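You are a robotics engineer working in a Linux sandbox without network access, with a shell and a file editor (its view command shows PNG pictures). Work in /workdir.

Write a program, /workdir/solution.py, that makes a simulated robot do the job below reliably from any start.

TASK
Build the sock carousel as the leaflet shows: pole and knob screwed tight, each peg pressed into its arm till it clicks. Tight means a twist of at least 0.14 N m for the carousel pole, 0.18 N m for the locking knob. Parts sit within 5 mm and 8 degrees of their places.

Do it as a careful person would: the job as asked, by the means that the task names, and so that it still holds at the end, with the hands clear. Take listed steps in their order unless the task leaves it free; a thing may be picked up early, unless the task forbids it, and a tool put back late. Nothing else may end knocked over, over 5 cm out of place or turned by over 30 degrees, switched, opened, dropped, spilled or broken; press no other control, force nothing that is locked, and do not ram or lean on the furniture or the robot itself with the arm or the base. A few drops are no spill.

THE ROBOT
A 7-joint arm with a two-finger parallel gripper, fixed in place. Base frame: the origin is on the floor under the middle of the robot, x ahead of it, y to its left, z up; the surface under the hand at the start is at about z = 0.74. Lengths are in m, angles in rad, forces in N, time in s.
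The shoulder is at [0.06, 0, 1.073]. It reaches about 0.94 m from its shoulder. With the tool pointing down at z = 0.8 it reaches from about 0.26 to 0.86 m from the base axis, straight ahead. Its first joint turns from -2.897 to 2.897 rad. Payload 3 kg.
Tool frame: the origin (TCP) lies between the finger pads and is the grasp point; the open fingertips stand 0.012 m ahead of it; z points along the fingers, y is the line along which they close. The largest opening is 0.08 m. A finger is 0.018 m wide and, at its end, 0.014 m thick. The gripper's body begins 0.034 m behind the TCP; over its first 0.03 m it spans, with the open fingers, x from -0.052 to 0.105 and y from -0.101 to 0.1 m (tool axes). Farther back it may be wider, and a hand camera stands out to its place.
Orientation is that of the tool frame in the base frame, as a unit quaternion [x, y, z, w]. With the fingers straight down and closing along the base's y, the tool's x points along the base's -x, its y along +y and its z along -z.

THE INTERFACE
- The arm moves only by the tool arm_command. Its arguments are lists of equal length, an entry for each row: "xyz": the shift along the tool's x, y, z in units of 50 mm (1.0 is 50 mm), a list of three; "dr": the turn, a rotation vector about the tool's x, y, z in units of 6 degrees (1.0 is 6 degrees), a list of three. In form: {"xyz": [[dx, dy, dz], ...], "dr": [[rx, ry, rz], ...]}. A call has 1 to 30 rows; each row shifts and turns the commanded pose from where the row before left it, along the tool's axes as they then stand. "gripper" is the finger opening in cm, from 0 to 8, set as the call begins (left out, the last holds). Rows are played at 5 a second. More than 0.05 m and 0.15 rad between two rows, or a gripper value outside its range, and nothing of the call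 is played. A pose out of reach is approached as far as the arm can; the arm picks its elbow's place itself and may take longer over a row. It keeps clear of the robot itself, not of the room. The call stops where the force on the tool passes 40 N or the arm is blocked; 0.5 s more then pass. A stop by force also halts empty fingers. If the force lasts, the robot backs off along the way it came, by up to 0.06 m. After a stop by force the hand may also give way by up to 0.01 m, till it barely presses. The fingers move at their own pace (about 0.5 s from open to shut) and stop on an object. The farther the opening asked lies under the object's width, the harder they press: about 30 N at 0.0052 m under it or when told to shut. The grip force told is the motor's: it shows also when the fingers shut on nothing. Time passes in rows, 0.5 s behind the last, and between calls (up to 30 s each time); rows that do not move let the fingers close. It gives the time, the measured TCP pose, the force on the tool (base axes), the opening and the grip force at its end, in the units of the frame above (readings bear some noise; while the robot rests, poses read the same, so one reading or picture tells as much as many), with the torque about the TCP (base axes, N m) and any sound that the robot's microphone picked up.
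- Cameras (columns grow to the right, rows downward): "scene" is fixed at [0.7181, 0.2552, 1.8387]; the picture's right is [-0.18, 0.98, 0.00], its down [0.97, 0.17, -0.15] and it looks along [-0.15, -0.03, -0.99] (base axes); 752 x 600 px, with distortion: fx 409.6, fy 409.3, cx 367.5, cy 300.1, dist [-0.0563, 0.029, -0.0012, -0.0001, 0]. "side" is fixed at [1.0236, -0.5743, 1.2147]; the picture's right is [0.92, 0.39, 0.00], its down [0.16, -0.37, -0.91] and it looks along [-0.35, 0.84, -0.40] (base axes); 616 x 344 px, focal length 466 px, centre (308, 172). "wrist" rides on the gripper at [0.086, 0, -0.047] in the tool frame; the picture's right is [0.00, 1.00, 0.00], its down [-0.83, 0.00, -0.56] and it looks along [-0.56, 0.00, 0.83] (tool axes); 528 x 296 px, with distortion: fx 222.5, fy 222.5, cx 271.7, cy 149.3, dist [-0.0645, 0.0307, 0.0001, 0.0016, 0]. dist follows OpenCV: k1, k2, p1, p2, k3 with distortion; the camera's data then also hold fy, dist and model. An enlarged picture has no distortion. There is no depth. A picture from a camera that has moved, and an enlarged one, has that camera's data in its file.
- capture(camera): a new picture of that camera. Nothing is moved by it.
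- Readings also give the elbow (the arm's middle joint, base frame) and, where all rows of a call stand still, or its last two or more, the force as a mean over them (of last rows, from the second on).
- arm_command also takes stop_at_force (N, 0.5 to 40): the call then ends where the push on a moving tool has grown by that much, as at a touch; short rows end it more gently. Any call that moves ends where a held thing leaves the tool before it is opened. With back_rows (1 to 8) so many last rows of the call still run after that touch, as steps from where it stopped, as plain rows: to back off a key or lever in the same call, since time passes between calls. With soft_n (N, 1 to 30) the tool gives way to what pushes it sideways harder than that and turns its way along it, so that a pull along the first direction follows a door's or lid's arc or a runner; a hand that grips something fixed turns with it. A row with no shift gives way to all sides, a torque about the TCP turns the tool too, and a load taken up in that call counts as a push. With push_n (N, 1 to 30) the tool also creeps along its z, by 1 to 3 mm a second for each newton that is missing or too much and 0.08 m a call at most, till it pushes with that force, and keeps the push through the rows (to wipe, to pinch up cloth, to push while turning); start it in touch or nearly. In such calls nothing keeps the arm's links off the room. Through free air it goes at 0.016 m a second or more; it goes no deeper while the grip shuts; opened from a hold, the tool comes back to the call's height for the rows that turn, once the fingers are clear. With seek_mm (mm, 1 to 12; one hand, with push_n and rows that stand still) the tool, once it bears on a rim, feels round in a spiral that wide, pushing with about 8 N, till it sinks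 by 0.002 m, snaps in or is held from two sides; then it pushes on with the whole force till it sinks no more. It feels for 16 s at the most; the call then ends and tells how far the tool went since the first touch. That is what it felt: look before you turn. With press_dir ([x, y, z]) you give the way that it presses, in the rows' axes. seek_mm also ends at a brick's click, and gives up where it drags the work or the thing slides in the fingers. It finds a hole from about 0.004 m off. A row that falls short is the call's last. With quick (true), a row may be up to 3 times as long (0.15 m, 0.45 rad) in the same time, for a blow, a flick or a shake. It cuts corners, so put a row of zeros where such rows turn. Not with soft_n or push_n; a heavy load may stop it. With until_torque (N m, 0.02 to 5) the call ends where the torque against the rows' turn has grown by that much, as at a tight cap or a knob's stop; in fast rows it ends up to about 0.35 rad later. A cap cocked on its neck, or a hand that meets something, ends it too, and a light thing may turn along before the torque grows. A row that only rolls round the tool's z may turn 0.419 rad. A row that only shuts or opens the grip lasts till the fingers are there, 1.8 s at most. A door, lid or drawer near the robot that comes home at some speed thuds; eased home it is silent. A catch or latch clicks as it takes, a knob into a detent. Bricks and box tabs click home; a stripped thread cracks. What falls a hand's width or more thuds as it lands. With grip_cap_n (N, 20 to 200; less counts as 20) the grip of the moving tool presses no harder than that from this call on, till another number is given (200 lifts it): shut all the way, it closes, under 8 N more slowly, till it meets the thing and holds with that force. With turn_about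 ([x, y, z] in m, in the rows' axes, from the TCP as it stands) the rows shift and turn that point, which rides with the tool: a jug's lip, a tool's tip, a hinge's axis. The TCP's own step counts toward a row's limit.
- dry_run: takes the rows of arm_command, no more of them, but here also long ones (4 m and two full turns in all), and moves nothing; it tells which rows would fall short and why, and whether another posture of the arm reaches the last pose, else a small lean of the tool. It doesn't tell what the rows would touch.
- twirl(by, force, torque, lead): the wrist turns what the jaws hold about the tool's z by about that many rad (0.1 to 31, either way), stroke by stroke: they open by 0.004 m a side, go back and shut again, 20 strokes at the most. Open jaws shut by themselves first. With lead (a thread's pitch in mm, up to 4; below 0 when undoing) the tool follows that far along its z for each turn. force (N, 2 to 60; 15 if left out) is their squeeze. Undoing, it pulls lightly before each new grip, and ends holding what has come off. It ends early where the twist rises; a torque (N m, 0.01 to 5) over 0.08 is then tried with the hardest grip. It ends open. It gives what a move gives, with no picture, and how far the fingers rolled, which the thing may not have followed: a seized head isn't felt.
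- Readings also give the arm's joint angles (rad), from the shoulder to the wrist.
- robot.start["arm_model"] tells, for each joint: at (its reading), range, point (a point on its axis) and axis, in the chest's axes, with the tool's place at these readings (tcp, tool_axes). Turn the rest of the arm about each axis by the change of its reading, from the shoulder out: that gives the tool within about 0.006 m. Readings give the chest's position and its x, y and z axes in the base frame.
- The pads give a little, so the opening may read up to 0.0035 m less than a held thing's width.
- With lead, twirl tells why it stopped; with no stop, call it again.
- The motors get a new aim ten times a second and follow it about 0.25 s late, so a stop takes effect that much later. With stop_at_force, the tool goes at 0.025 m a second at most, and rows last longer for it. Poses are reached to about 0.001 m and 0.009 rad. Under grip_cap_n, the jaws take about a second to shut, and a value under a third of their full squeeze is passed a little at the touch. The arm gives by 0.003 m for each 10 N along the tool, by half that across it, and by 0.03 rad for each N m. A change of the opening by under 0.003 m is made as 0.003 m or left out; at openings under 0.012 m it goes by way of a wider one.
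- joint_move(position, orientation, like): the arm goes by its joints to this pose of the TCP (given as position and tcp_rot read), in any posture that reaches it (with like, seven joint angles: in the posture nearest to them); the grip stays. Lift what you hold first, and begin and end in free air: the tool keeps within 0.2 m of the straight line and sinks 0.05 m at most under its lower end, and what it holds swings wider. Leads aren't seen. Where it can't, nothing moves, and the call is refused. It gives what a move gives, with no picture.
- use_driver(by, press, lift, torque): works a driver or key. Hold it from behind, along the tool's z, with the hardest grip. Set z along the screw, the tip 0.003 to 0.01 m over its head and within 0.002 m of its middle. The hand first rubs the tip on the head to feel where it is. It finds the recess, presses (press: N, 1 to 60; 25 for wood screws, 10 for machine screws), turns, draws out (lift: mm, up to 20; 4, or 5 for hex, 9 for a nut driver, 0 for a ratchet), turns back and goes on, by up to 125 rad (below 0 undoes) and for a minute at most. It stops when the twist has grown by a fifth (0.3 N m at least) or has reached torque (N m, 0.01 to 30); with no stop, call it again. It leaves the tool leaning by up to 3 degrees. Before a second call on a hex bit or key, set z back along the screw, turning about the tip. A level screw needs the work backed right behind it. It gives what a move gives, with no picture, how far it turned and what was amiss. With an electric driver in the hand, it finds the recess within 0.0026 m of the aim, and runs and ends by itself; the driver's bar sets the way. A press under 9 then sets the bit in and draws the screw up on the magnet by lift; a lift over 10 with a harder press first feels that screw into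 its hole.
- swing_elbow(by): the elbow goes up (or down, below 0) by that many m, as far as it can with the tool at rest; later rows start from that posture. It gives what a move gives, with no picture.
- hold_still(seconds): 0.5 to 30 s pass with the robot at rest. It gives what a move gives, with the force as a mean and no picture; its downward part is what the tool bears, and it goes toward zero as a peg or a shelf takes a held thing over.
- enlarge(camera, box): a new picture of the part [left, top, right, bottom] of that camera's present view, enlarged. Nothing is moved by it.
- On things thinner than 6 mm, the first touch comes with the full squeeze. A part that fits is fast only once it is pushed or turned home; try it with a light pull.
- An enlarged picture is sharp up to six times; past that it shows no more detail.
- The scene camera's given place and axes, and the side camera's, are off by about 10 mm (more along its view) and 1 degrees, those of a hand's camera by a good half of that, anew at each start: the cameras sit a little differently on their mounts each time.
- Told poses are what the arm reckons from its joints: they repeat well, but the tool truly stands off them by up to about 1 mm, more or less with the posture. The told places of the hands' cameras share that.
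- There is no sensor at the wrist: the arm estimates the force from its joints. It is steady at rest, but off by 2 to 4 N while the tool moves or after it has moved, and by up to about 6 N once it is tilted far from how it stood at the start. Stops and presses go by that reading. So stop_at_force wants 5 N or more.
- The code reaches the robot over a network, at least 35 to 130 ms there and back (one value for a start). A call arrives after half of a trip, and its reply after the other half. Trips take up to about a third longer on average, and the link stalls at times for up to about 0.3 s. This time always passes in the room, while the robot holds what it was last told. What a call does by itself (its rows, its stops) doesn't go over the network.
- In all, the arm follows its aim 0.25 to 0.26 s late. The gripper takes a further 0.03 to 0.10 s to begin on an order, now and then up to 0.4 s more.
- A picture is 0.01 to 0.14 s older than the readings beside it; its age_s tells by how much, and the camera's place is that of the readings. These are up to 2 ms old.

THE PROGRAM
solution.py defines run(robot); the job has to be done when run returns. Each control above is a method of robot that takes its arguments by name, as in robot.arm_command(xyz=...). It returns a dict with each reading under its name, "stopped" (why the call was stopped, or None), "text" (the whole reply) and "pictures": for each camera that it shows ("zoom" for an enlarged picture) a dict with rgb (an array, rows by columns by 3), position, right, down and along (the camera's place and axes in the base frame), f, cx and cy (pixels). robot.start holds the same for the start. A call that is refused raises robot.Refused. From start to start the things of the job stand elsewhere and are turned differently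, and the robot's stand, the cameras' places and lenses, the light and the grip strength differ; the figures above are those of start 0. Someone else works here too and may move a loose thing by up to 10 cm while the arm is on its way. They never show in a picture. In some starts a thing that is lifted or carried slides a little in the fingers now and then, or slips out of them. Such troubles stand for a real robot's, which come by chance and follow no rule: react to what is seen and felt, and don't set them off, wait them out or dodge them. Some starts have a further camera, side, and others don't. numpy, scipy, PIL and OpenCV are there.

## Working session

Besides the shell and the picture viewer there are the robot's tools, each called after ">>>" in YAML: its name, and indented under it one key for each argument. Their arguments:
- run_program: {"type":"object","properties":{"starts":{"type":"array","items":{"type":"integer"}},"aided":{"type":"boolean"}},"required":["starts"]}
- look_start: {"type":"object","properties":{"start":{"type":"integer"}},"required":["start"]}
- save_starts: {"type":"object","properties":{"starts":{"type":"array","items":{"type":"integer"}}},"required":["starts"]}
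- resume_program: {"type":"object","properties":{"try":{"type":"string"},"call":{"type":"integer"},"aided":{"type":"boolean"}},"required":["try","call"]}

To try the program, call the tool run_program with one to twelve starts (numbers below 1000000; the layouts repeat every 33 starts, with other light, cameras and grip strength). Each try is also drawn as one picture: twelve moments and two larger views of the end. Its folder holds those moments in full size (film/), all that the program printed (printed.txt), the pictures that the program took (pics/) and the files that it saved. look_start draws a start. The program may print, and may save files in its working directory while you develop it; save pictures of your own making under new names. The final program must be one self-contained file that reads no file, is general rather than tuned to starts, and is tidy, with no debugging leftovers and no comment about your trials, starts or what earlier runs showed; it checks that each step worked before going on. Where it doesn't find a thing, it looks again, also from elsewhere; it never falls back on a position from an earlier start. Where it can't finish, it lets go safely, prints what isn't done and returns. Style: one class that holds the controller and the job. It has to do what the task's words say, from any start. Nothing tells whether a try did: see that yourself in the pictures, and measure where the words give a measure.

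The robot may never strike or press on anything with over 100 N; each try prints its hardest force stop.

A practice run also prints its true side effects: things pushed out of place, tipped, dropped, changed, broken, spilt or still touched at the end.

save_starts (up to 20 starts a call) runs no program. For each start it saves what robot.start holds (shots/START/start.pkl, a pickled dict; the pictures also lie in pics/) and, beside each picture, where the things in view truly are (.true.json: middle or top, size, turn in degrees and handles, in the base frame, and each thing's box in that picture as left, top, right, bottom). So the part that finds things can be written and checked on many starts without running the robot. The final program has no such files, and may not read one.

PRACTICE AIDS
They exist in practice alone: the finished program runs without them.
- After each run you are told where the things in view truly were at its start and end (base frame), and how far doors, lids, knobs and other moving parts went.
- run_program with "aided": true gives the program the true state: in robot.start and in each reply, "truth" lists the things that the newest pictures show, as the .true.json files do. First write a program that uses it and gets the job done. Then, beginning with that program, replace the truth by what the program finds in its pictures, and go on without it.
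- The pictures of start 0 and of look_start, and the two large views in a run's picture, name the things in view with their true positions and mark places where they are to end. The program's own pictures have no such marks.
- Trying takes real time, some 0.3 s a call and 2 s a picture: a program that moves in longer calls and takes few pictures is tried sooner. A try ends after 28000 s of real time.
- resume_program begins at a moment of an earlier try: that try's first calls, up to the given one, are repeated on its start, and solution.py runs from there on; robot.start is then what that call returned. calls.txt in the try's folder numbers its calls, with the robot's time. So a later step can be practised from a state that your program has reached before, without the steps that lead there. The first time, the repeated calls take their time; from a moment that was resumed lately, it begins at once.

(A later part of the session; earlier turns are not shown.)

```bash
cd /workdir && grep -n "tighten_pole" runs/022_start3/debug.txt; awk '/> screw_pole/{f=1} f' runs/022_start3/debug.txt | cut -c1-110 | head -120
```

```text
157:> tighten_pole pole
192:> tighten_pole pole
245:> tighten_pole pole
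> screw_pole pole
> twirl pole 0.152 0.026
   .37 110.8 [454.5 420.9 949.6] F [-1.2, 0.7, -2.3] Mz 0.38 o 0.0257 q [1.0, 1.0, -0.0, 0.9, -0.4, 2.3, -0.4]
> travel
   .38 115.0 [441.  373.1 971.7] F [0.8, 0.0, 1.1] Mz 0.08 o 0.0257 q [0.7, 0.1, 0.1, 2.2, -0.0, 0.8, -0.3]
look 16
  fit pole [16] match [0.88] n 89 [-0.2 -0.4 -0.2] [-0. -0. -0.] at [441.1 372.7 774.5] tilt 0.2
   .39 115.9 [441.4 372.4 951.2] F [0.0, 1.4, 2.6] Mz 0.31 o 0.0257 q [0.7, 0.1, 0.1, 2.3, -0.0, 0.8, -0.3]
   .40 116.7 [440.6 372.8 951.5] F [-0.3, -0.4, 0.5] Mz 0.28 o 0.0257 q [0.7, 0.1, 0.1, 2.3, -0.0, 0.8, -0.3]
   .41 117.5 [441.6 372.2 951.5] F [-0.4, -0.5, 0.0] Mz 0.04 o 0.0257 q [0.7, 0.1, 0.1, 2.3, -0.0, 0.8, -0.3]
   .42 118.3 [441.1 373.7 951.3] F [-0.3, 0.3, 0.5] Mz 0.2 o 0.0257 q [0.7, 0.1, 0.1, 2.3, -0.0, 0.8, -0.3]
   .43 120.0 [440.9 373.  926.2] F [-0.4, -1.4, -0.3] Mz 0.13 o 0.0257 q [0.7, 0.2, 0.1, 2.3, -0.0, 0.7, -0.3]
   .44 120.8 [440.8 372.7 926.4] F [-0.2, -2.0, -0.6] Mz 0.16 o 0.0257 q [0.7, 0.2, 0.1, 2.3, -0.0, 0.7, -0.3]
   .45 121.6 [441.6 372.1 926.3] F [0.0, 0.6, 0.8] Mz 0.14 o 0.0257 q [0.7, 0.2, 0.1, 2.3, -0.0, 0.7, -0.3]
   .46 122.3 [440.9 372.8 926.2] F [-1.3, -0.7, 0.8] Mz 0.15 o 0.0257 q [0.7, 0.2, 0.1, 2.3, -0.0, 0.7, -0.3]
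   .47 190.8 [442.  372.3 921. ] F [0.5, -1.2, 0.1] Mz 0.22 o 0.0198 q [0.6, 0.2, 0.1, 2.3, -0.1, 0.7, 1.9] fi
   .48 191.8 [442.  372.3 921.1] F [0.5, -1.1, 0.1] Mz 0.21 o 0.026 q [0.6, 0.2, 0.1, 2.3, -0.1, 0.7, 1.9]
   .49 192.8 [441.8 372.9 966.1] F [0.0, -1.0, 0.2] Mz -0.04 o 0.026 q [0.6, 0.1, 0.1, 2.2, -0.0, 0.8, 1.9]
> tighten_pole pole
   .50 193.8 [441.9 373.  966.3] F [-0.1, -1.0, 0.5] Mz -0.02 o 0.0499 q [0.6, 0.1, 0.1, 2.2, -0.0, 0.8, 1.9]
> travel
   .51 199.2 [457.8 403.3 916.3] F [-1.3, 2.1, 0.0] Mz 0.33 o 0.0499 q [0.6, 0.9, 0.3, 1.2, -0.3, 2.0, -0.1]
look 17
  fit pole [17] match [0.76] n 58 [ 0.1 -0.1  0.4] [-0.  0.  0.] at [441.2 372.6 769.4] tilt 0.2
   .52 201.6 [441.8 373.9 889.3] F [-0.8, 0.7, -1.0] Mz 0.29 o 0.0499 q [0.6, 0.8, 0.3, 1.5, -0.3, 1.8, -0.0]
   .53 202.4 [441.5 374.6 889.8] F [-0.4, 0.4, -1.2] Mz 0.17 o 0.0499 q [0.6, 0.8, 0.3, 1.4, -0.3, 1.8, -0.0]
   .54 203.2 [441.5 374.6 889.6] F [-1.5, 1.8, -1.2] Mz 0.37 o 0.0499 q [0.6, 0.8, 0.3, 1.4, -0.3, 1.8, 0.0]
   .55 203.9 [441.9 374.4 889.7] F [-0.6, -0.5, -1.3] Mz 0.3 o 0.0499 q [0.6, 0.8, 0.3, 1.4, -0.2, 1.8, 0.1]
   .56 204.7 [441.8 374.5 889.8] F [-0.9, 1.3, -0.6] Mz 0.31 o 0.0499 q [0.5, 0.8, 0.3, 1.4, -0.2, 1.8, 0.1]
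   .57 206.2 [442.5 373.9 889.7] F [1.5, 0.1, -0.9] Mz 0.26 o 0.0308 q [0.5, 0.8, 0.3, 1.4, -0.2, 1.8, 0.1]
   .58 206.9 [442.6 373.9 889.7] F [3.3, 1.0, 0.5] Mz 0.4 o 0.0308 q [0.5, 0.8, 0.3, 1.4, -0.2, 1.8, 0.1]
   .59 207.7 [442.7 373.8 889.7] F [3.5, -1.8, -0.2] Mz -0.01 o 0.0308 q [0.5, 0.8, 0.3, 1.4, -0.1, 1.8, 0.2]
   .60 208.5 [442.8 373.8 889.7] F [3.7, -1.2, -1.0] Mz 0.11 o 0.0308 q [0.5, 0.8, 0.3, 1.4, -0.1, 1.8, 0.2]
   .61 209.3 [442.8 373.7 889.7] F [2.4, -2.6, -0.2] Mz 0.23 o 0.0308 q [0.5, 0.8, 0.3, 1.4, -0.1, 1.8, 0.2]
   .62 210.0 [442.9 373.6 889.7] F [3.6, -0.5, 0.8] Mz 0.15 o 0.0308 q [0.5, 0.8, 0.3, 1.5, -0.0, 1.8, 0.2]
   .63 210.8 [442.9 373.5 889.6] F [1.6, -1.7, -0.1] Mz 0.3 o 0.0308 q [0.5, 0.8, 0.3, 1.5, -0.0, 1.8, 0.3]
   .64 211.6 [443.  373.5 889.6] F [3.3, -0.5, -2.5] Mz 0.11 o 0.0308 q [0.5, 0.8, 0.3, 1.5, 0.0, 1.8, 0.3]
   .65 212.3 [443.4 373.1 889.6] F [3.7, 0.8, -0.5] Mz 0.14 o 0.0308 q [0.5, 0.7, 0.3, 1.5, 0.1, 1.8, 0.3]
   .66 213.1 [443.4 373.  889.6] F [2.6, -0.1, 0.3] Mz 0.39 o 0.0308 q [0.4, 0.7, 0.3, 1.5, 0.1, 1.7, 0.4]
   .67 213.9 [443.5 372.9 889.6] F [4.0, -0.6, 0.6] Mz 0.27 o 0.0308 q [0.4, 0.7, 0.3, 1.5, 0.1, 1.7, 0.4]
   .68 214.6 [443.5 372.8 889.6] F [3.8, 1.2, 0.4] Mz 0.28 o 0.0308 q [0.4, 0.7, 0.3, 1.6, 0.2, 1.7, 0.4]
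   .69 215.4 [443.5 372.7 889.6] F [4.2, -1.2, -2.0] Mz 0.09 o 0.0308 q [0.4, 0.7, 0.3, 1.6, 0.2, 1.7, 0.4]
   .70 216.2 [443.6 372.7 889.6] F [4.1, -1.3, 0.0] Mz -0.05 o 0.0308 q [0.4, 0.7, 0.3, 1.6, 0.2, 1.6, 0.5]
   .71 216.9 [443.6 372.6 889.6] F [4.4, -0.8, -0.1] Mz 0.1 o 0.0308 q [0.4, 0.7, 0.3, 1.6, 0.3, 1.6, 0.5]
   .72 217.7 [443.5 372.6 889.6] F [3.3, -1.5, -1.8] Mz 0.08 o 0.0308 q [0.4, 0.7, 0.3, 1.7, 0.3, 1.6, 0.5]
   .73 218.5 [443.5 372.5 889.6] F [5.2, -1.1, 0.1] Mz 0.22 o 0.0308 q [0.4, 0.7, 0.3, 1.7, 0.3, 1.6, 0.5]
   .74 219.2 [443.5 372.4 889.6] F [5.0, 0.0, -0.8] Mz 0.18 o 0.0308 q [0.4, 0.6, 0.3, 1.7, 0.4, 1.5, 0.5]
   .75 220.1 [443.5 372.3 889.6] F [4.5, -0.9, 0.6] Mz 0.16 o 0.0308 q [0.3, 0.6, 0.3, 1.7, 0.4, 1.5, 0.6]
   .76 220.9 [443.6 372.2 889.6] F [4.5, -2.2, -1.5] Mz 0.08 o 0.0308 q [0.3, 0.6, 0.3, 1.8, 0.4, 1.5, 0.6]
   .77 221.8 [443.  372.6 889.8] F [0.8, -1.7, 0.2] Mz 0.01 o 0.0497 q [0.3, 0.6, 0.3, 1.8, 0.4, 1.5, 0.6]
   .78 222.6 [475.8 366.6 918.7] F [1.8, -0.9, -1.2] Mz 0.02 o 0.0497 q [0.3, 0.6, 0.3, 1.6, 0.4, 1.6, 0.6]
look 18
  fit pole [18] match [0.9] n 50 [0.3 0.2 0.9] [-0.  0.  0.] at [441.5 372.8 770.3] tilt 0.2
> tighten_pole pole
   .79 223.6 [476.  366.6 918.6] F [2.0, -1.0, -1.6] Mz 0.07 o 0.0497 q [0.3, 0.6, 0.3, 1.6, 0.4, 1.6, 0.6]
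> travel
   .80 228.1 [458.7 402.9 918.5] F [-2.0, 1.0, -0.7] Mz 0.24 o 0.0497 q [0.6, 0.9, 0.4, 1.2, -0.3, 2.0, -0.1]
look 19
  fit pole [19] match [0.75] n 56 [-0.3 -0.2  0.6] [ 0. -0. -0.] at [441.2 372.6 770.9] tilt 0.2
   .81 230.5 [441.5 374.2 891.6] F [-0.8, -0.2, -1.2] Mz 0.3 o 0.0497 q [0.5, 0.8, 0.4, 1.5, -0.4, 1.8, -0.0]
   .82 231.3 [442.8 373.6 890.6] F [-0.5, 2.2, -0.3] Mz 0.3 o 0.0497 q [0.5, 0.8, 0.4, 1.4, -0.3, 1.8, 0.0]
   .83 232.1 [442.9 373.7 890.6] F [-1.3, 1.7, -0.6] Mz 0.42 o 0.0497 q [0.5, 0.8, 0.4, 1.4, -0.3, 1.8, 0.0]
   .84 232.9 [442.7 373.9 890.8] F [-1.2, 0.1, 0.7] Mz 0.33 o 0.0497 q [0.5, 0.8, 0.4, 1.4, -0.3, 1.8, 0.1]
   .85 233.7 [442.6 374.  890.8] F [0.0, 1.2, -2.8] Mz 0.19 o 0.0497 q [0.5, 0.8, 0.4, 1.4, -0.2, 1.8, 0.1]
   .86 235.1 [443.2 373.5 890.8] F [-0.2, 2.0, -2.3] Mz 0.32 o 0.0308 q [0.5, 0.8, 0.4, 1.4, -0.2, 1.8, 0.1]
   .87 235.9 [443.1 373.5 890.8] F [2.2, 1.0, -0.9] Mz 0.35 o 0.0308 q [0.5, 0.8, 0.4, 1.4, -0.2, 1.8, 0.1]
   .88 236.7 [443.3 373.4 890.8] F [-1.6, 0.3, -3.2] Mz 0.33 o 0.0308 q [0.5, 0.8, 0.4, 1.4, -0.2, 1.8, 0.2]
   .89 237.4 [443.3 373.3 890.8] F [1.7, -1.6, -2.4] Mz 0.09 o 0.0308 q [0.5, 0.8, 0.4, 1.4, -0.1, 1.8, 0.2]
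   .90 238.2 [443.2 373.6 891. ] F [3.4, 0.0, -1.7] Mz 0.24 o 0.0308 q [0.5, 0.8, 0.4, 1.4, -0.1, 1.8, 0.2]
   .91 239.0 [443.2 373.5 891. ] F [2.5, -0.8, -1.5] Mz 0.26 o 0.0308 q [0.5, 0.8, 0.4, 1.5, -0.1, 1.8, 0.3]
   .92 239.8 [443.3 373.4 891. ] F [0.4, -0.2, -0.1] Mz 0.22 o 0.0308 q [0.4, 0.8, 0.4, 1.5, -0.0, 1.8, 0.3]
   .93 240.5 [443.3 373.3 891. ] F [2.5, 0.1, -0.2] Mz 0.4 o 0.0308 q [0.4, 0.8, 0.3, 1.5, 0.0, 1.8, 0.3]
   .94 241.3 [443.4 373.2 891. ] F [5.6, -0.3, 0.5] Mz 0.2 o 0.0308 q [0.4, 0.8, 0.3, 1.5, 0.0, 1.8, 0.3]
   .95 242.1 [443.4 373.1 891. ] F [4.0, -0.5, -1.0] Mz 0.21 o 0.0308 q [0.4, 0.7, 0.3, 1.5, 0.1, 1.7, 0.4]
   .96 242.8 [443.4 372.8 891. ] F [3.5, 1.3, -0.6] Mz 0.14 o 0.0308 q [0.4, 0.7, 0.3, 1.5, 0.1, 1.7, 0.4]
   .97 243.6 [443.4 372.8 891. ] F [3.7, -1.1, -0.7] Mz 0.26 o 0.0308 q [0.4, 0.7, 0.3, 1.6, 0.1, 1.7, 0.4]
   .98 244.4 [443.4 372.6 891. ] F [3.1, 0.4, -1.4] Mz 0.18 o 0.0308 q [0.4, 0.7, 0.3, 1.6, 0.2, 1.7, 0.5]
   .99 245.2 [443.5 372.6 891. ] F [2.0, 0.2, 0.6] Mz 0.15 o 0.0308 q [0.4, 0.7, 0.3, 1.6, 0.2, 1.6, 0.5]
   .100 245.9 [443.5 372.4 891. ] F [2.5, -1.2, -0.1] Mz 0.12 o 0.0308 q [0.3, 0.7, 0.3, 1.6, 0.2, 1.6, 0.5]
   .101 246.7 [443.6 372.3 891. ] F [0.3, 0.5, -1.8] Mz 0.14 o 0.0308 q [0.3, 0.7, 0.3, 1.7, 0.3, 1.6, 0.5]
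   .102 247.4 [443.8 372.2 891.2] F [3.1, 1.6, 0.8] Mz 0.3 o 0.0308 q [0.3, 0.7, 0.3, 1.7, 0.3, 1.6, 0.5]
   .103 248.2 [443.7 372.2 891.2] F [3.3, -1.7, 0.5] Mz -0.03 o 0.0308 q [0.3, 0.6, 0.3, 1.7, 0.3, 1.5, 0.6]
   .104 249.0 [443.8 372.  891.2] F [2.0, 0.5, -1.2] Mz 0.08 o 0.0308 q [0.3, 0.6, 0.3, 1.7, 0.4, 1.5, 0.6]
   .105 249.8 [443.8 371.9 891.1] F [1.9, 0.6, 0.5] Mz 0.07 o 0.0308 q [0.3, 0.6, 0.3, 1.8, 0.4, 1.5, 0.6]
   .106 250.8 [443.8 371.9 891.2] F [1.6, -0.5, 0.5] Mz 0.08 o 0.0497 q [0.3, 0.6, 0.3, 1.8, 0.4, 1.5, 0.6]
   .107 251.6 [476.6 366.4 920.1] F [2.5, -0.5, -1.6] Mz 0.25 o 0.0497 q [0.3, 0.6, 0.3, 1.6, 0.4, 1.6, 0.6]
look 20
  fit pole [20] match [0.7] n 56 [0.4 0.  1. ] [-0. -0. -0.] at [441.7 372.6 771.8] tilt 0.2
> twirl pole 0.152 0.026
   .108 252.7 [476.7 366.4 920. ] F [1.8, 0.5, -1.5] Mz 0.27 o 0.0257 q [0.3, 0.6, 0.3, 1.6, 0.4, 1.6, 0.6]
> travel
   .109 256.8 [441.6 372.8 968.2] F [-0.8, -0.5, 2.2] Mz 0.24 o 0.0257 q [0.4, 0.1, 0.4, 2.2, -0.0, 0.8, 0.5]
look 21
  fit pole [21] match [0.77] n 87 [-0.7  0.3 -1.7] [-0. -0. -0.] at [440.9 372.9 770.1] tilt 0.2
   .110 257.8 [441.4 372.9 946.8] F [-1.0, 1.0, 0.5] Mz 0.09 o 0.0257 q [0.4, 0.1, 0.4, 2.3, -0.1, 0.8, 0.6]
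   .111 258.5 [441.4 372.7 946.6] F [-1.0, 1.2, -0.1] Mz 0.09 o 0.0257 q [0.4, 0.1, 0.4, 2.3, -0.1, 0.8, 0.6]
   .112 259.3 [441.4 372.7 946.6] F [-0.9, 1.2, 0.0] Mz 0.07 o 0.0257 q [0.4, 0.1, 0.4, 2.3, -0.1, 0.8, 0.6]
   .113 260.1 [440.2 373.3 946.8] F [0.5, -0.1, -0.4] Mz 0.17 o 0.0257 q [0.4, 0.1, 0.4, 2.3, -0.1, 0.8, 0.6]
   .114 261.8 [441.4 372.5 921.5] F [0.5, 0.2, 0.9] Mz 0.11 o 0.0257 q [0.4, 0.2, 0.4, 2.3, -0.1, 0.7, 0.6]
   .115 262.6 [441.4 372.6 921.8] F [0.5, 0.2, 0.8] Mz 0.1 o 0.0257 q [0.4, 0.2, 0.4, 2.3, -0.1, 0.7, 0.6]
   .116 263.4 [440.6 373.1 921.9] F [0.2, -1.1, 0.4] Mz 0.0 o 0.0257 q [0.4, 0.2, 0.4, 2.3, -0.1, 0.7, 0.6]
   .117 264.1 [441.6 372.7 921.7] F [0.1, 0.3, 2.6] Mz -0.03 o 0.0257 q [0.4, 0.2, 0.4, 2.3, -0.1, 0.7, 0.6]
   .118 264.9 [440.4 373.  921.7] F [2.2, -0.7, 1.8] Mz 0.1 o 0.0257 q [0.4, 0.2, 0.4, 2.3, -0.1, 0.7, 0.6]
   .119 287.6 [441.8 372.9 921.7] F [0.6, 2.1, 0.3] Mz 0.26 o 0.0198 q [0.3, 0.2, 0.5, 2.3, -0.1, 0.7, -0.5] f
   .120 288.5 [441.8 372.9 921.7] F [0.6, 2.1, 0.3] Mz 0.26 o 0.026 q [0.3, 0.2, 0.5, 2.3, -0.1, 0.7, -0.5]
   .121 289.5 [441.7 372.4 966.7] F [-1.0, 0.4, 0.4] Mz 0.06 o 0.026 q [0.3, 0.1, 0.5, 2.2, -0.1, 0.8, -0.6]
> tighten_pole pole
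   .122 290.5 [441.8 372.5 966.7] F [-1.0, 0.3, 0.4] Mz 0.08 o 0.0499 q [0.3, 0.1, 0.5, 2.2, -0.1, 0.8, -0.6]
> travel
   .123 293.7 [449.7 406.4 917.7] F [-1.4, 1.2, 0.8] Mz 0.25 o 0.0499 q [0.7, 0.8, 0.3, 1.4, -0.5, 1.9, -0.2]
look 22
  fit pole [22] match [0.87] n 54 [ 0.1 -0.2 -0.5] [-0.  0.  0.] at [441.  372.7 769.2] tilt 0.2
   .124 296.1 [441.7 374.1 889.3] F [-2.8, 1.6, -2.2] Mz 0.45 o 0.0499 q [0.6, 0.7, 0.3, 1.5, -0.5, 1.8, -0.2]
   .125 296.9 [441.8 374.4 889.6] F [-0.5, 0.8, -2.0] Mz 0.25 o 0.0499 q [0.6, 0.7, 0.3, 1.5, -0.4, 1.8, -0.2]
   .126 297.7 [441.8 374.6 889.7] F [-2.7, 2.5, -0.2] Mz 0.44 o 0.0499 q [0.6, 0.7, 0.3, 1.5, -0.4, 1.8, -0.1]
   .127 298.4 [442.  374.5 889.3] F [1.1, 0.6, -2.6] Mz 0.0 o 0.0499 q [0.6, 0.8, 0.3, 1.5, -0.4, 1.8, -0.1]
   .128 299.2 [442.5 374.4 889.3] F [-1.3, -0.4, -0.8] Mz 0.29 o 0.0499 q [0.6, 0.8, 0.3, 1.5, -0.4, 1.8, -0.1
   .129 300.7 [442.6 374.3 889.3] F [-1.0, -1.1, -0.7] Mz 0.26 o 0.0308 q [0.6, 0.8, 0.3, 1.5, -0.4, 1.8, -0.1
   .130 301.5 [442.6 374.3 889.3] F [1.1, -0.6, 0.1] Mz 0.48 o 0.0308 q [0.6, 0.8, 0.3, 1.5, -0.3, 1.8, -0.0]
   .131 302.2 [442.7 374.2 889.3] F [2.4, -0.1, -2.8] Mz 0.32 o 0.0308 q [0.6, 0.8, 0.3, 1.5, -0.3, 1.8, -0.0]
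```

```bash
cd /workdir && awk '/> screw_pole/{f=1} f' runs/022_start3/debug.txt | cut -c1-80 | sed -n 120,140p; grep -n "fingers rolled" runs/022_start3/debug.txt | cut -c100-600; ls x runs; cat runs/022_start3/printed.txt; ls runs/022_start3
```

```text
   .131 302.2 [442.7 374.2 889.3] F [2.4, -0.1, -2.8] Mz 0.32 o 0.0308 q [0.6, 0
   .132 303.0 [442.8 374.2 889.3] F [3.4, -0.2, -0.2] Mz 0.59 o 0.0308 q [0.6, 0
   .133 303.8 [442.9 374.3 889.3] F [1.6, 0.1, -1.1] Mz 0.66 o 0.0308 q [0.6, 0.
   .134 304.7 [441.6 373.9 889.2] F [-2.0, 2.9, -0.3] Mz 0.54 o 0.0497 q [0.6, 0
   .135 305.5 [463.7 400.6 917.8] F [-0.9, 0.3, -1.3] Mz 0.26 o 0.0497 q [0.6, 0
> attach hub
> pick hub
> plan hub
  plan hub [669. 249. 760.] c0.8 slant 0 lean 0 w24 o38   2 in_hand [-0.2  0.1 4
< plan cpu 3.9
   .136 310.4 [463.5 400.2 918.1] F [0.3, 0.9, -0.3] Mz 0.23 o 0.0376 q [0.6, 0.
> travel
   .137 314.2 [669.1 249.1 849.2] F [0.1, 0.2, -0.8] Mz 0.14 o 0.0376 q [0.1, 0.
look 23
> observe
  fit hub [23] match [0.98] n 269 [ 0.1 -1.3  0.9] [-0.  -0.   0.1] at [668.5 24
  fit hub [11, 23] match [0.96 0.98] n 348 [ 0.  0. -0.] [ 0. -0. -0.] at [668.5
> plan hub
  plan hub [669. 248. 761.] c0.4 slant 0 lean 0 w24 o38   2 in_hand [-0.2 -0.  4
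< plan cpu 3.3
   .138 319.0 [668.6 247.3 848.8] F [0.4, 0.8, 0.9] Mz 0.1 o 0.0376 q [0.1, 0.6,
1, 0.7, 1.9] fingers rolled: 20.944 strokes: 8
1, 0.7, -0.5] fingers rolled: 2.182 strokes: 3 stopped: it turns too hard, or the strokes slip, at about 0.23 N m
runs:
002_start0
003_start0
004_start3
005_start16
006_start16
007_start16
008_start16
009_start16
010_start16
011_start16
012_start16
013_start16
014_start16
015_start16
016_start16
017_start16
018_start0
018_start1
018_start2
018_start3
018_start4
018_start5
018_start6
018_start7
018_start8
018_start9
019_start10
019_start11
019_start12
019_start13
019_start14
019_start15
019_start16
019_start17
019_start18
019_start19
020_start16
021_start0
021_start1
021_start10
021_start11
021_start2
021_start3
021_start4
021_start5
021_start6
021_start7
021_start8
021_start9
022_start11
022_start3

x:
base.py
ctl.py
dev.py
e1.py
e10.py
e11.py
e12.py
e13.py
e14.py
e2.py
e3.py
e4.py
e5.py
e6.py
e7.py
e8.py
e9.py
full.py
kin.py
s1.py
The carousel is not finished: no grasp reaches the arm.
t 377.5 cpu 181 ['plan@346: no grasp reaches the arm', 'plan@346: no grasp reaches the arm', 'plan@346: no grasp reaches the arm', 'plan@346: no grasp reaches the arm', 'plan@346: no grasp reaches the arm', 'plan@346: no grasp reaches the arm']
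calls.txt
debug.txt
film.png
log.pkl
printed.txt
solution.py
```

```bash
cd /workdir && grep -h -i "rolled" runs/0[01]*/printed.txt runs/0[012]*/debug.txt 2>/dev/null | cut -c1-420 | head -40
```

```text
twirl t 95.7 p [449.1 384.6 925. ] F [-0.3, -1.5, 1.3] M [0.01, -0.03, -0.2] o 0.0199 0.1 | ['mean force: [-0.28, -1.48, 1.29]', 'fingers rolled: 12.008', 'strokes: 6']
twirl t 143.7 p [448.9 384.6 922. ] F [-0.6, -0.5, 2.5] M [-0.1, 0.03, -0.05] o 0.0199 0.0 | ['mean force: [-0.69, -0.47, 2.5]', 'fingers rolled: 12.008', 'strokes: 6']
twirl t 171.0 p [442.4 386.  921.3] F [-0.8, 0.8, 1.1] M [-0.18, 0.09, -0.04] o 0.0199 0.0 | ['mean force: [-0.72, 0.57, 0.99]', 'fingers rolled: 4.643', 'strokes: 4', 'stopped: the twist at the wrist rose to the torque asked for']
twirl t 195.8 p [439.4 387.  922.1] F [-1.8, -0.7, 1.5] M [0.02, -0.08, -0.04] o 0.0199 0.1 | ['mean force: [-1.75, -0.59, 1.42]', 'fingers rolled: 2.635', 'strokes: 4', 'stopped: the twist at the wrist rose to the torque asked for']
twirl t 448.3 p [450.3 384.3 942.1] F [-1.4, 0.3, 0.5] M [-0.21, -0.02, -0.06] o 0.0577 0.1 | ['mean force: [-1.38, 0.25, 0.56]', 'fingers rolled: 6.004', 'strokes: 3']
twirl t 478.5 p [449.1 384.1 940.9] F [0.3, -0.7, 1.2] M [-0.06, 0.23, -0.02] o 0.0577 0.0 | ['mean force: [0.31, -0.73, 1.15]', 'fingers rolled: 6.004', 'strokes: 3']
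twirl t 511.0 p [449.6 383.8 940.1] F [-2.8, -1.4, 1.3] M [0.1, 0.0, -0.06] o 0.0577 0.0 | ['mean force: [-2.67, -1.38, 1.22]', 'fingers rolled: 6.004', 'strokes: 3']
twirl t 543.5 p [449.1 383.9 939.5] F [-1.0, -0.8, 0.9] M [-0.07, 0.18, 0.01] o 0.0577 0.0 | ['mean force: [-0.78, -0.86, 0.86]', 'fingers rolled: 6.004', 'strokes: 3']
twirl t 574.9 p [449.6 384.  939. ] F [0.1, -0.7, 1.5] M [0.01, -0.01, -0.09] o 0.0577 0.0 | ['mean force: [0.08, -0.65, 1.46]', 'fingers rolled: 6.004', 'strokes: 4']
twirl t 638.2 p [449.6 384.1 938.4] F [0.0, -0.3, 2.1] M [-0.23, 0.14, 0.01] o 0.0577 0.1 | ['mean force: [-0.36, -0.29, 1.76]', 'fingers rolled: 6.004', 'strokes: 8']
   .47 190.8 [442.  372.3 921. ] F [0.5, -1.2, 0.1] Mz 0.22 o 0.0198 q [0.6, 0.2, 0.1, 2.3, -0.1, 0.7, 1.9] fingers rolled: 20.944 strokes: 8
   .119 287.6 [441.8 372.9 921.7] F [0.6, 2.1, 0.3] Mz 0.26 o 0.0198 q [0.3, 0.2, 0.5, 2.3, -0.1, 0.7, -0.5] fingers rolled: 2.182 strokes: 3 stopped: it turns too hard, or the strokes slip, at about 0.23 N m
```

```bash
cd /workdir && grep -l -i "rolled" runs/0[012]*/printed.txt; for r in 006 007 008 009 010 020; do echo "== $r"; cut -c1-200 runs/${r}_start16/printed.txt | tail -28; done
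```

```text
runs/005_start16/printed.txt
runs/013_start16/printed.txt
== 006
Traceback (most recent call last):
  File "solution.py", line 506, in run
    try: job(c)
         ~~~^^^
  File "solution.py", line 509, in job
    F=np.array([.449,.384,.74]);c.side(F+.1*Z,.11);print(c.q)
                                ~~~~~~^^^^^^^^^^^^
  File "solution.py", line 483, in side
    p=self.robot.start['pictures'][cam];v=make_view(p);d=apply(inverse(v.told),P);c=pixels(v,d);h=np.clip(v.f*half/d[2]*v.size/v.size[1],v.size/12,v.size/2);c=np.clip(c,h,v.size-h)
      ~~~~~~~~~~~~~~~~~~~~~~~~~~~~^^^^^
KeyError: 'side'
== 007
roll q7 2.1 Mz 0.17 F [-1.0, -1.5, 1.2] pole -9.0 foot 40.0 [0.449, 0.384, 0.761] None
roll q7 7.8 Mz 0.09 F [-1.4, 0.3, 2.5] pole -14.0 foot 40.0 [0.449, 0.384, 0.761] None
roll q7 14.0 Mz 0.13 F [-1.3, -1.1, 1.3] pole -17.0 foot 40.0 [0.449, 0.384, 0.761] None
roll q7 19.6 Mz 0.06 F [1.8, 0.1, 0.1] pole -17.0 foot 40.0 [0.449, 0.384, 0.761] None
roll q7 25.1 Mz 0.18 F [3.1, 1.5, -0.7] pole -17.0 foot 39.0 [0.449, 0.384, 0.761] None
roll q7 31.2 Mz 0.12 F [2.9, -1.1, 0.9] pole -18.0 foot 39.0 [0.448, 0.383, 0.761] None
roll q7 37.0 Mz 0.13 F [1.8, -3.0, 1.6] pole -19.0 foot 38.0 [0.447, 0.382, 0.761] None
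press q7 37.2 Mz 0.1 F [-2.1, -6.6, 8.7] pole -19.0 foot 38.0 [0.447, 0.382, 0.761] None
roll q7 41.0 Mz 0.1 F [-0.8, -5.6, 11.6] pole -19.0 foot 38.0 [0.447, 0.382, 0.761] None
roll q7 45.2 Mz 0.12 F [-1.2, -6.7, 10.3] pole -19.0 foot 38.0 [0.447, 0.382, 0.761] None
roll q7 49.3 Mz 0.2 F [-1.4, -6.4, 11.0] pole -19.0 foot 38.0 [0.447, 0.382, 0.761] None
roll q7 53.0 Mz 0.05 F [3.1, -5.6, 9.9] pole -19.0 foot 38.0 [0.447, 0.382, 0.761] None
roll q7 57.3 Mz 0.02 F [-3.5, -9.3, 13.5] pole -20.0 foot 36.0 [0.446, 0.382, 0.761] None
roll q7 61.4 Mz 0.1 F [-5.2, -8.9, 12.9] pole -22.0 foot 35.0 [0.444, 0.383, 0.761] None
roll q7 65.6 Mz 0.12 F [-4.2, -8.1, 13.0] pole -22.0 foot 34.0 [0.443, 0.383, 0.762] None
roll q7 69.7 Mz 0.09 F [-6.2, -8.0, 12.7] pole -22.0 foot 34.0 [0.443, 0.383, 0.762] None
x t 166.1 p [448.8 382.4 922.3] F [-6.2, -8.0, 12.7] M [0.1, 0.03, 0.09] o 0.0117 31.0 | []
unpress q7 70.2 Mz 0.01 F [-2.6, -4.9, 3.0] pole -22.0 foot 34.0 [0.443, 0.384, 0.762] None
back q7 66.6 Mz -0.08 F [0.0, -3.7, 1.9] pole -20.0 foot 37.0 [0.446, 0.384, 0.761] None
back q7 62.3 Mz -0.12 F [3.6, -1.6, 0.4] pole -19.0 foot 37.0 [0.447, 0.384, 0.761] None
back q7 58.4 Mz -0.24 F [2.8, 4.8, 1.4] pole -15.0 foot 41.0 [0.445, 0.388, 0.761] None
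back q7 54.8 Mz -0.25 F [-1.5, 6.0, 0.9] pole -14.0 foot 43.0 [0.443, 0.387, 0.761] None
back q7 50.5 Mz -0.15 F [-2.5, 1.2, 2.2] pole -13.0 foot 44.0 [0.443, 0.386, 0.761] None
back q7 46.5 Mz -0.34 F [-1.7, 2.1, 0.8] pole -9.0 foot 44.0 [0.443, 0.386, 0.761] None
back q7 42.1 Mz -0.4 F [-2.7, 3.1, 1.1] pole -9.0 foot 44.0 [0.442, 0.385, 0.761] None
back q7 37.8 Mz -0.43 F [-4.4, 3.8, 0.6] pole -8.0 foot 45.0 [0.442, 0.385, 0.761] None
lift q7 37.2 Mz -0.08 F [-1.5, 0.3, -13.4] pole -7.0 foot 45.0 [0.445, 0.381, 0.781] None
lift t 177.0 p [448.5 384.6 941.9] F [-1.5, 0.3, -13.4] M [-0.04, 0.0, -0.08] o 0.0117 30.9 | ['mean force: [-1.54, 0.32, -13.4]']
== 008
roll Mz 0.1 F [-0.6, -0.7, 0.6] pole -6.0 foot 40.0 rel -46.0 [0.449, 0.384, 0.761] None
Traceback (most recent call last):
  File "solution.py", line 506, in run
    try: job(c)
         ~~~^^^
  File "solution.py", line 516, in job
    c.jump(nudged(G,[0,0,-.05,0,0,0]));foot=c.measure('foot',pose(F),c.zoom(F+.05*Z,.1,'tilt'),[.002,.002,.0002,1e-4,1e-4,1e-4]);F=foot[:3,3];print(F)
    ~~~~~~^^^^^^^^^^^^^^^^^^^^^^^^^^^^
  File "solution.py", line 475, in jump
    self.aim=T.copy();return self.note(self.robot.joint_move(position=T[:3,3].tolist(),orientation=Rotation.from_matrix(T[:3,:3]).as_quat().tolist(),like=q[0].tolist()))
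                                       ~~~~~~~~~~~~~~~~~~~~~^^^^^^^^^^^^^^^^^^^^^^^^^^^^^^^^^^^^^^^^^^^^^^^^^^^^^^^^^^^^^^^^^^^^^^^^^^^^^^^^^^^^^^^^^^^^^^^^^^^^^^^^^^^^
Refused: it found no way there; nothing moved
== 009
cw Mz 0.07 F [2.7, -2.4, 0.1] pole -1.0 foot 40.0 rel -41.0 [0.45, 0.385, 0.761] None
cw Mz 0.04 F [2.3, -1.2, -0.6] pole -3.0 foot 40.0 rel -43.0 [0.45, 0.385, 0.761] None
cw Mz 0.05 F [2.7, -3.8, -0.7] pole -5.0 foot 40.0 rel -45.0 [0.45, 0.385, 0.761] None
cw Mz 0.03 F [2.1, -2.6, -0.6] pole -7.0 foot 40.0 rel -47.0 [0.45, 0.384, 0.761] None
cw Mz 0.09 F [3.5, -3.2, -0.2] pole -9.0 foot 40.0 rel -49.0 [0.45, 0.384, 0.761] None
cw Mz -0.04 F [-0.4, -5.6, -0.6] pole -11.0 foot 40.0 rel -51.0 [0.45, 0.384, 0.761] None
cw Mz 0.09 F [0.6, -4.9, -0.3] pole -13.0 foot 40.0 rel -53.0 [0.45, 0.384, 0.761] None
cw Mz 0.18 F [1.6, -3.7, -1.0] pole -15.0 foot 40.0 rel -55.0 [0.45, 0.384, 0.761] None
cw Mz 0.15 F [1.7, -3.1, -0.5] pole -16.0 foot 40.0 rel -56.0 [0.45, 0.384, 0.761] None
end Mz -0.1 F [-1.1, -2.2, -2.6] pole -16.0 foot 40.0 rel -56.0 [0.45, 0.384, 0.761] None
  fit hub match 0.98 n 333 [-0.5464  0.1987  1.5908  0.2478 -0.8049  5.6913] +- [0.1456 0.0737 0.2231 1.8806 1.8581 2.5743]
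grip t 194.5 p [735.1 282.7 786.8] F [-0.9, -0.2, 2.3] M [-0.18, 0.01, 0.01] o 0.023 31.3 | ['mean force: [-0.91, -0.08, 2.33]']
  fit hub match 0.85 n 151 [-0.2755 -0.3431  0.0693  1.7046  1.0569  1.1701] +- [0.4064 0.234  0.2065 6.4376 6.845  7.1104]
[[-0.9968 -0.08   -0.0024 -0.    ]
 [-0.08    0.9968 -0.0004 -0.0002]
 [ 0.0024 -0.0002 -1.      0.0411]
 [ 0.      0.      0.      1.    ]]
  fit pole match 0.82 n 40 [-0.7857 -0.0525  0.007  -0.0002  0.0002 -0.    ] +- [0.5174 0.4853 0.299  0.1    0.1    0.1   ]
[0.4492 0.3841 0.77  ]
pre t 199.7 p [448.7 384.  986.6] F [-1.0, 1.0, 2.2] M [-0.08, 0.02, 0.02] o 0.023 30.8 | []
touch t 203.0 p [449.3 383.6 932.8] F [-2.7, -0.6, 1.9] M [0.07, -0.07, 0.17] o 0.023 31.4 | ["stopped in row 12: the force on the tool changed by as much as was asked; the commanded pose now lies on 
[ 0.0002 -0.0007  0.1217]
[{'name': 'slotted hub', 'centre': [0.45, 0.384, 0.91], 'size': [0.064, 0.064, 0.04], 'yaw': 36.0, 'tilt': 0, 'foot_top_z': [0.89, 0.93]}]
  fit hub match 0.98 n 330 [ 0.0629 -0.256   0.9551  0.2109 -0.5052 -2.5331] +- [0.1594 0.0752 0.2369 1.8831 1.8689 2.6969]
[[ 0.8129 -0.5824 -0.0003  0.4494]
 [ 0.5824  0.8129 -0.0005  0.384 ]
 [ 0.0005  0.0002  1.      0.8922]
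 [ 0.      0.      0.      1.    ]]
== 010
grip t 154.1 p [451.  383.6 889.9] F [-1.7, -3.6, 0.5] M [0.17, 0.17, -0.13] o 0.0308 31.4 | ['mean force: [-1.59, -3.39, 0.48]']
cw Mz -0.01 F [-0.5, -2.1, 0.0] o 0.0308 pole -8.0 foot 40.0 rel -48.0 [0.449, 0.384, 0.761] None
cw Mz -0.08 F [-3.8, -2.6, 0.5] o 0.0308 pole -10.0 foot 40.0 rel -50.0 [0.449, 0.384, 0.761] None
cw Mz -0.04 F [-0.7, -1.7, -1.1] o 0.0308 pole -12.0 foot 40.0 rel -52.0 [0.449, 0.384, 0.761] None
cw Mz 0.17 F [-0.3, -0.8, -0.9] o 0.0308 pole -14.0 foot 40.0 rel -54.0 [0.449, 0.384, 0.761] None
cw Mz 0.15 F [0.1, -0.5, -1.0] o 0.0308 pole -16.0 foot 40.0 rel -56.0 [0.449, 0.384, 0.761] None
cw Mz 0.55 F [-3.2, -1.6, -0.4] o 0.0308 pole -17.0 foot 40.0 rel -57.0 [0.449, 0.384, 0.761] None
cw Mz 0.54 F [-4.4, -0.8, 0.1] o 0.0308 pole -17.0 foot 40.0 rel -57.0 [0.449, 0.384, 0.761] None
cw Mz 0.47 F [-3.9, -1.8, 0.7] o 0.0308 pole -17.0 foot 39.0 rel -56.0 [0.449, 0.384, 0.761] None
cw Mz 0.53 F [-0.2, -2.9, 0.4] o 0.0308 pole -17.0 foot 39.0 rel -56.0 [0.449, 0.384, 0.761] None
cw Mz 0.43 F [-1.8, -3.6, 0.8] o 0.0308 pole -17.0 foot 39.0 rel -56.0 [0.449, 0.384, 0.761] None
cw Mz 0.42 F [-1.8, -2.4, -0.3] o 0.0308 pole -17.0 foot 39.0 rel -56.0 [0.449, 0.384, 0.761] None
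cw Mz 0.59 F [-1.4, -2.4, -0.4] o 0.0308 pole -17.0 foot 39.0 rel -56.0 [0.449, 0.384, 0.761] None
cw Mz 0.44 F [-3.2, -1.5, 0.5] o 0.0308 pole -17.0 foot 39.0 rel -56.0 [0.449, 0.384, 0.761] None
cw Mz 0.31 F [1.0, -2.1, -0.5] o 0.0308 pole -17.0 foot 39.0 rel -56.0 [0.449, 0.384, 0.761] None
ccw Mz -0.23 F [1.2, 0.3, 0.4] o 0.0308 pole -17.0 foot 39.0 rel -56.0 [0.449, 0.384, 0.761] None
ccw Mz -0.14 F [1.3, 0.7, 0.0] o 0.0308 pole -14.0 foot 39.0 rel -53.0 [0.449, 0.384, 0.761] None
ccw Mz -0.27 F [0.9, -0.9, -0.1] o 0.0308 pole -13.0 foot 39.0 rel -52.0 [0.449, 0.384, 0.761] None
ccw Mz -0.22 F [1.8, -0.7, -0.5] o 0.0304 pole -11.0 foot 39.0 rel -50.0 [0.449, 0.384, 0.761] None
ccw Mz -0.2 F [2.6, 0.4, -0.8] o 0.0304 pole -9.0 foot 39.0 rel -48.0 [0.449, 0.384, 0.761] None
ccw Mz -0.38 F [2.9, -0.1, -0.3] o 0.0304 pole -6.0 foot 39.0 rel -45.0 [0.449, 0.384, 0.761] None
ccw Mz -0.23 F [2.3, -1.1, -0.2] o 0.0304 pole -5.0 foot 39.0 rel -44.0 [0.449, 0.384, 0.761] None
ccw Mz -0.23 F [0.4, -2.3, 0.6] o 0.0308 pole -2.0 foot 40.0 rel -42.0 [0.448, 0.384, 0.761] None
cw Mz 0.08 F [-0.8, -1.4, -0.4] o 0.0308 pole -8.0 foot 39.0 rel -47.0 [0.449, 0.384, 0.761] None
cw Mz 0.27 F [-0.3, -0.3, -1.6] o 0.0308 pole -14.0 foot 39.0 rel -53.0 [0.449, 0.384, 0.761] None
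cw Mz 0.43 F [-2.8, -1.8, -0.6] o 0.0308 pole -17.0 foot 39.0 rel -56.0 [0.449, 0.384, 0.761] None
cw Mz 0.43 F [-1.1, -3.5, -0.3] o 0.0308 pole -18.0 foot 39.0 rel -57.0 [0.448, 0.385, 0.761] None
end Mz -0.04 F [-0.9, -1.0, -0.4] o 0.0495 pole -18.0 foot 39.0 rel -57.0 [0.448, 0.385, 0.761] None
== 020
start z 998.3 F [-1.3, 0.2, -1.1] [165.0, 113.0, -28.0, 28.0] [0.44, 0.386, 0.761] [] None []
  fly q [-0.867  0.656  1.122  2.218 -0.86   0.81   1.606] want [ 0.2904  0.2911 -0.0327  2.2763  0.0173  0.5744  1.0126] err [-0.8 -0.1  1.3]
  fit peg match 0.63 n 78 [ 0.3305 -0.4063  0.3242  0.0195  0.0098 -0.    ] +- [0.4201 0.1761 0.459  1.9951 1.9984 0.1   ]
  fly q [-1.265  0.571  1.888  2.531 -0.689  0.942  1.346] want [ 0.6668 -0.1906 -0.0465  2.5788 -0.0129  0.7532  0.8399] err [-0.4778  0.757   1.1013]
  fit peg match 0.94 n 54 [-0.1528 -0.5992  0.927   9.8067  0.4216 29.5966] +- [ 0.6355  0.2618  0.4375  7.9005  8.9415 37.4183]
  fit arm match 0.87 n 131 [-0.7833 -1.7352 -0.0637  0.0586 -5.1221 -3.4068] +- [ 0.305   0.6051  0.7143  4.9482 11.1022  7.719 ]
[0.4094 0.2526 0.9029]
in z 936.5 F [-1.1, -0.8, 2.3] [165.0, 113.0, -28.0, 28.0] [0.44, 0.386, 0.761] [([0.409, 0.252, 0.904], 0)] None []
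released z 956.9 F [-1.3, -0.2, 0.0] [165.0, 113.0, -28.0, 28.0] [0.44, 0.386, 0.761] [([0.41, 0.253, 0.886], 2)] None []
touch z 926.6 F [-1.3, -1.0, 3.7] [165.0, 113.0, -28.0, 28.0] [0.44, 0.386, 0.761] [([0.41, 0.253, 0.884], 1)] stopped in row 7: the force on []
push z 926.1 F [-1.7, -1.0, 5.8] [165.0, 113.0, -28.0, 28.0] [0.44, 0.386, 0.761] [([0.41, 0.252, 0.884], 0)] None []
push z 925.8 F [-2.1, -2.1, 8.8] [165.0, 113.0, -28.0, 28.0] [0.44, 0.386, 0.761] [([0.41, 0.252, 0.883], 0)] None []
push z 925.6 F [-2.2, -2.5, 9.9] [165.0, 113.0, -28.0, 28.0] [0.44, 0.386, 0.761] [([0.41, 0.252, 0.883], 0)] None []
push z 924.5 F [-3.9, -6.1, 14.7] [165.0, 113.0, -28.0, 28.0] [0.44, 0.386, 0.761] [([0.411, 0.253, 0.882], 3)] None ['heard: snap']
free z 970.5 F [-1.0, 0.9, 0.1] [165.0, 113.0, -28.0, 28.0] [0.44, 0.386, 0.761] [([0.41, 0.253, 0.885], 2)] None []
  fly q [-0.953  0.648  1.641  2.335 -0.785  1.021  0.658] want [ 0.2988 -0.0325  0.3273  2.3875  0.0148  0.7849  0.0919] err [ 0.2352 -0.4192 -0.    ]
beside z 911.1 F [-0.6, -0.4, 2.4] [165.0, 113.0, -28.0, 28.0] [0.44, 0.386, 0.761] [([0.41, 0.253, 0.885], 2)] None []
swept -90 z 911.3 F [1.7, -1.3, 1.5] [165.0, 113.0, -28.0, 28.0] [0.44, 0.386, 0.761] [([0.41, 0.253, 0.885], 2)] None []
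swept -100 z 911.3 F [5.5, 0.4, 0.0] [163.0, 110.0, -30.0, 26.0] [0.438, 0.385, 0.761] [([0.393, 0.256, 0.886], 1)] None []
swept -110 z 911.2 F [2.2, -6.0, 0.3] [156.0, 103.0, -37.0, 19.0] [0.431, 0.384, 0.761] [([0.371, 0.261, 0.885], 1)] None []
swept -120 z 911.0 F [2.5, -5.7, 1.7] [149.0, 96.0, -44.0, 12.0] [0.424, 0.385, 0.761] [([0.349, 0.27, 0.885], 2)] None []
swept -130 z 910.7 F [2.8, -5.4, 2.1] [142.0, 89.0, -51.0, 5.0] [0.417, 0.387, 0.761] [([0.329, 0.282, 0.885], 2)] None []
swept -140 z 910.4 F [0.4, -6.2, 1.9] [135.0, 83.0, -58.0, -1.0] [0.41, 0.39, 0.761] [([0.311, 0.296, 0.885], 2)] None []
swept -150 z 910.4 F [-1.1, -7.0, 1.1] [129.0, 76.0, -65.0, -8.0] [0.404, 0.394, 0.761] [([0.294, 0.313, 0.885], 2)] None []
swept -160 z 910.7 F [-1.3, -8.1, 1.8] [121.0, 69.0, -72.0, -15.0] [0.397, 0.399, 0.761] [([0.278, 0.331, 0.885], 2)] None []
swept -170 z 910.9 F [-0.7, -7.1, 2.9] [113.0, 60.0, -81.0, -24.0] [0.387, 0.405, 0.761] [([0.259, 0.355, 0.886], 1)] None []
end z 980.6 F [-0.6, -0.8, 0.3] [113.0, 60.0, -81.0, -24.0] [0.387, 0.405, 0.761] [([0.26, 0.352, 0.885], 2)] None []
```

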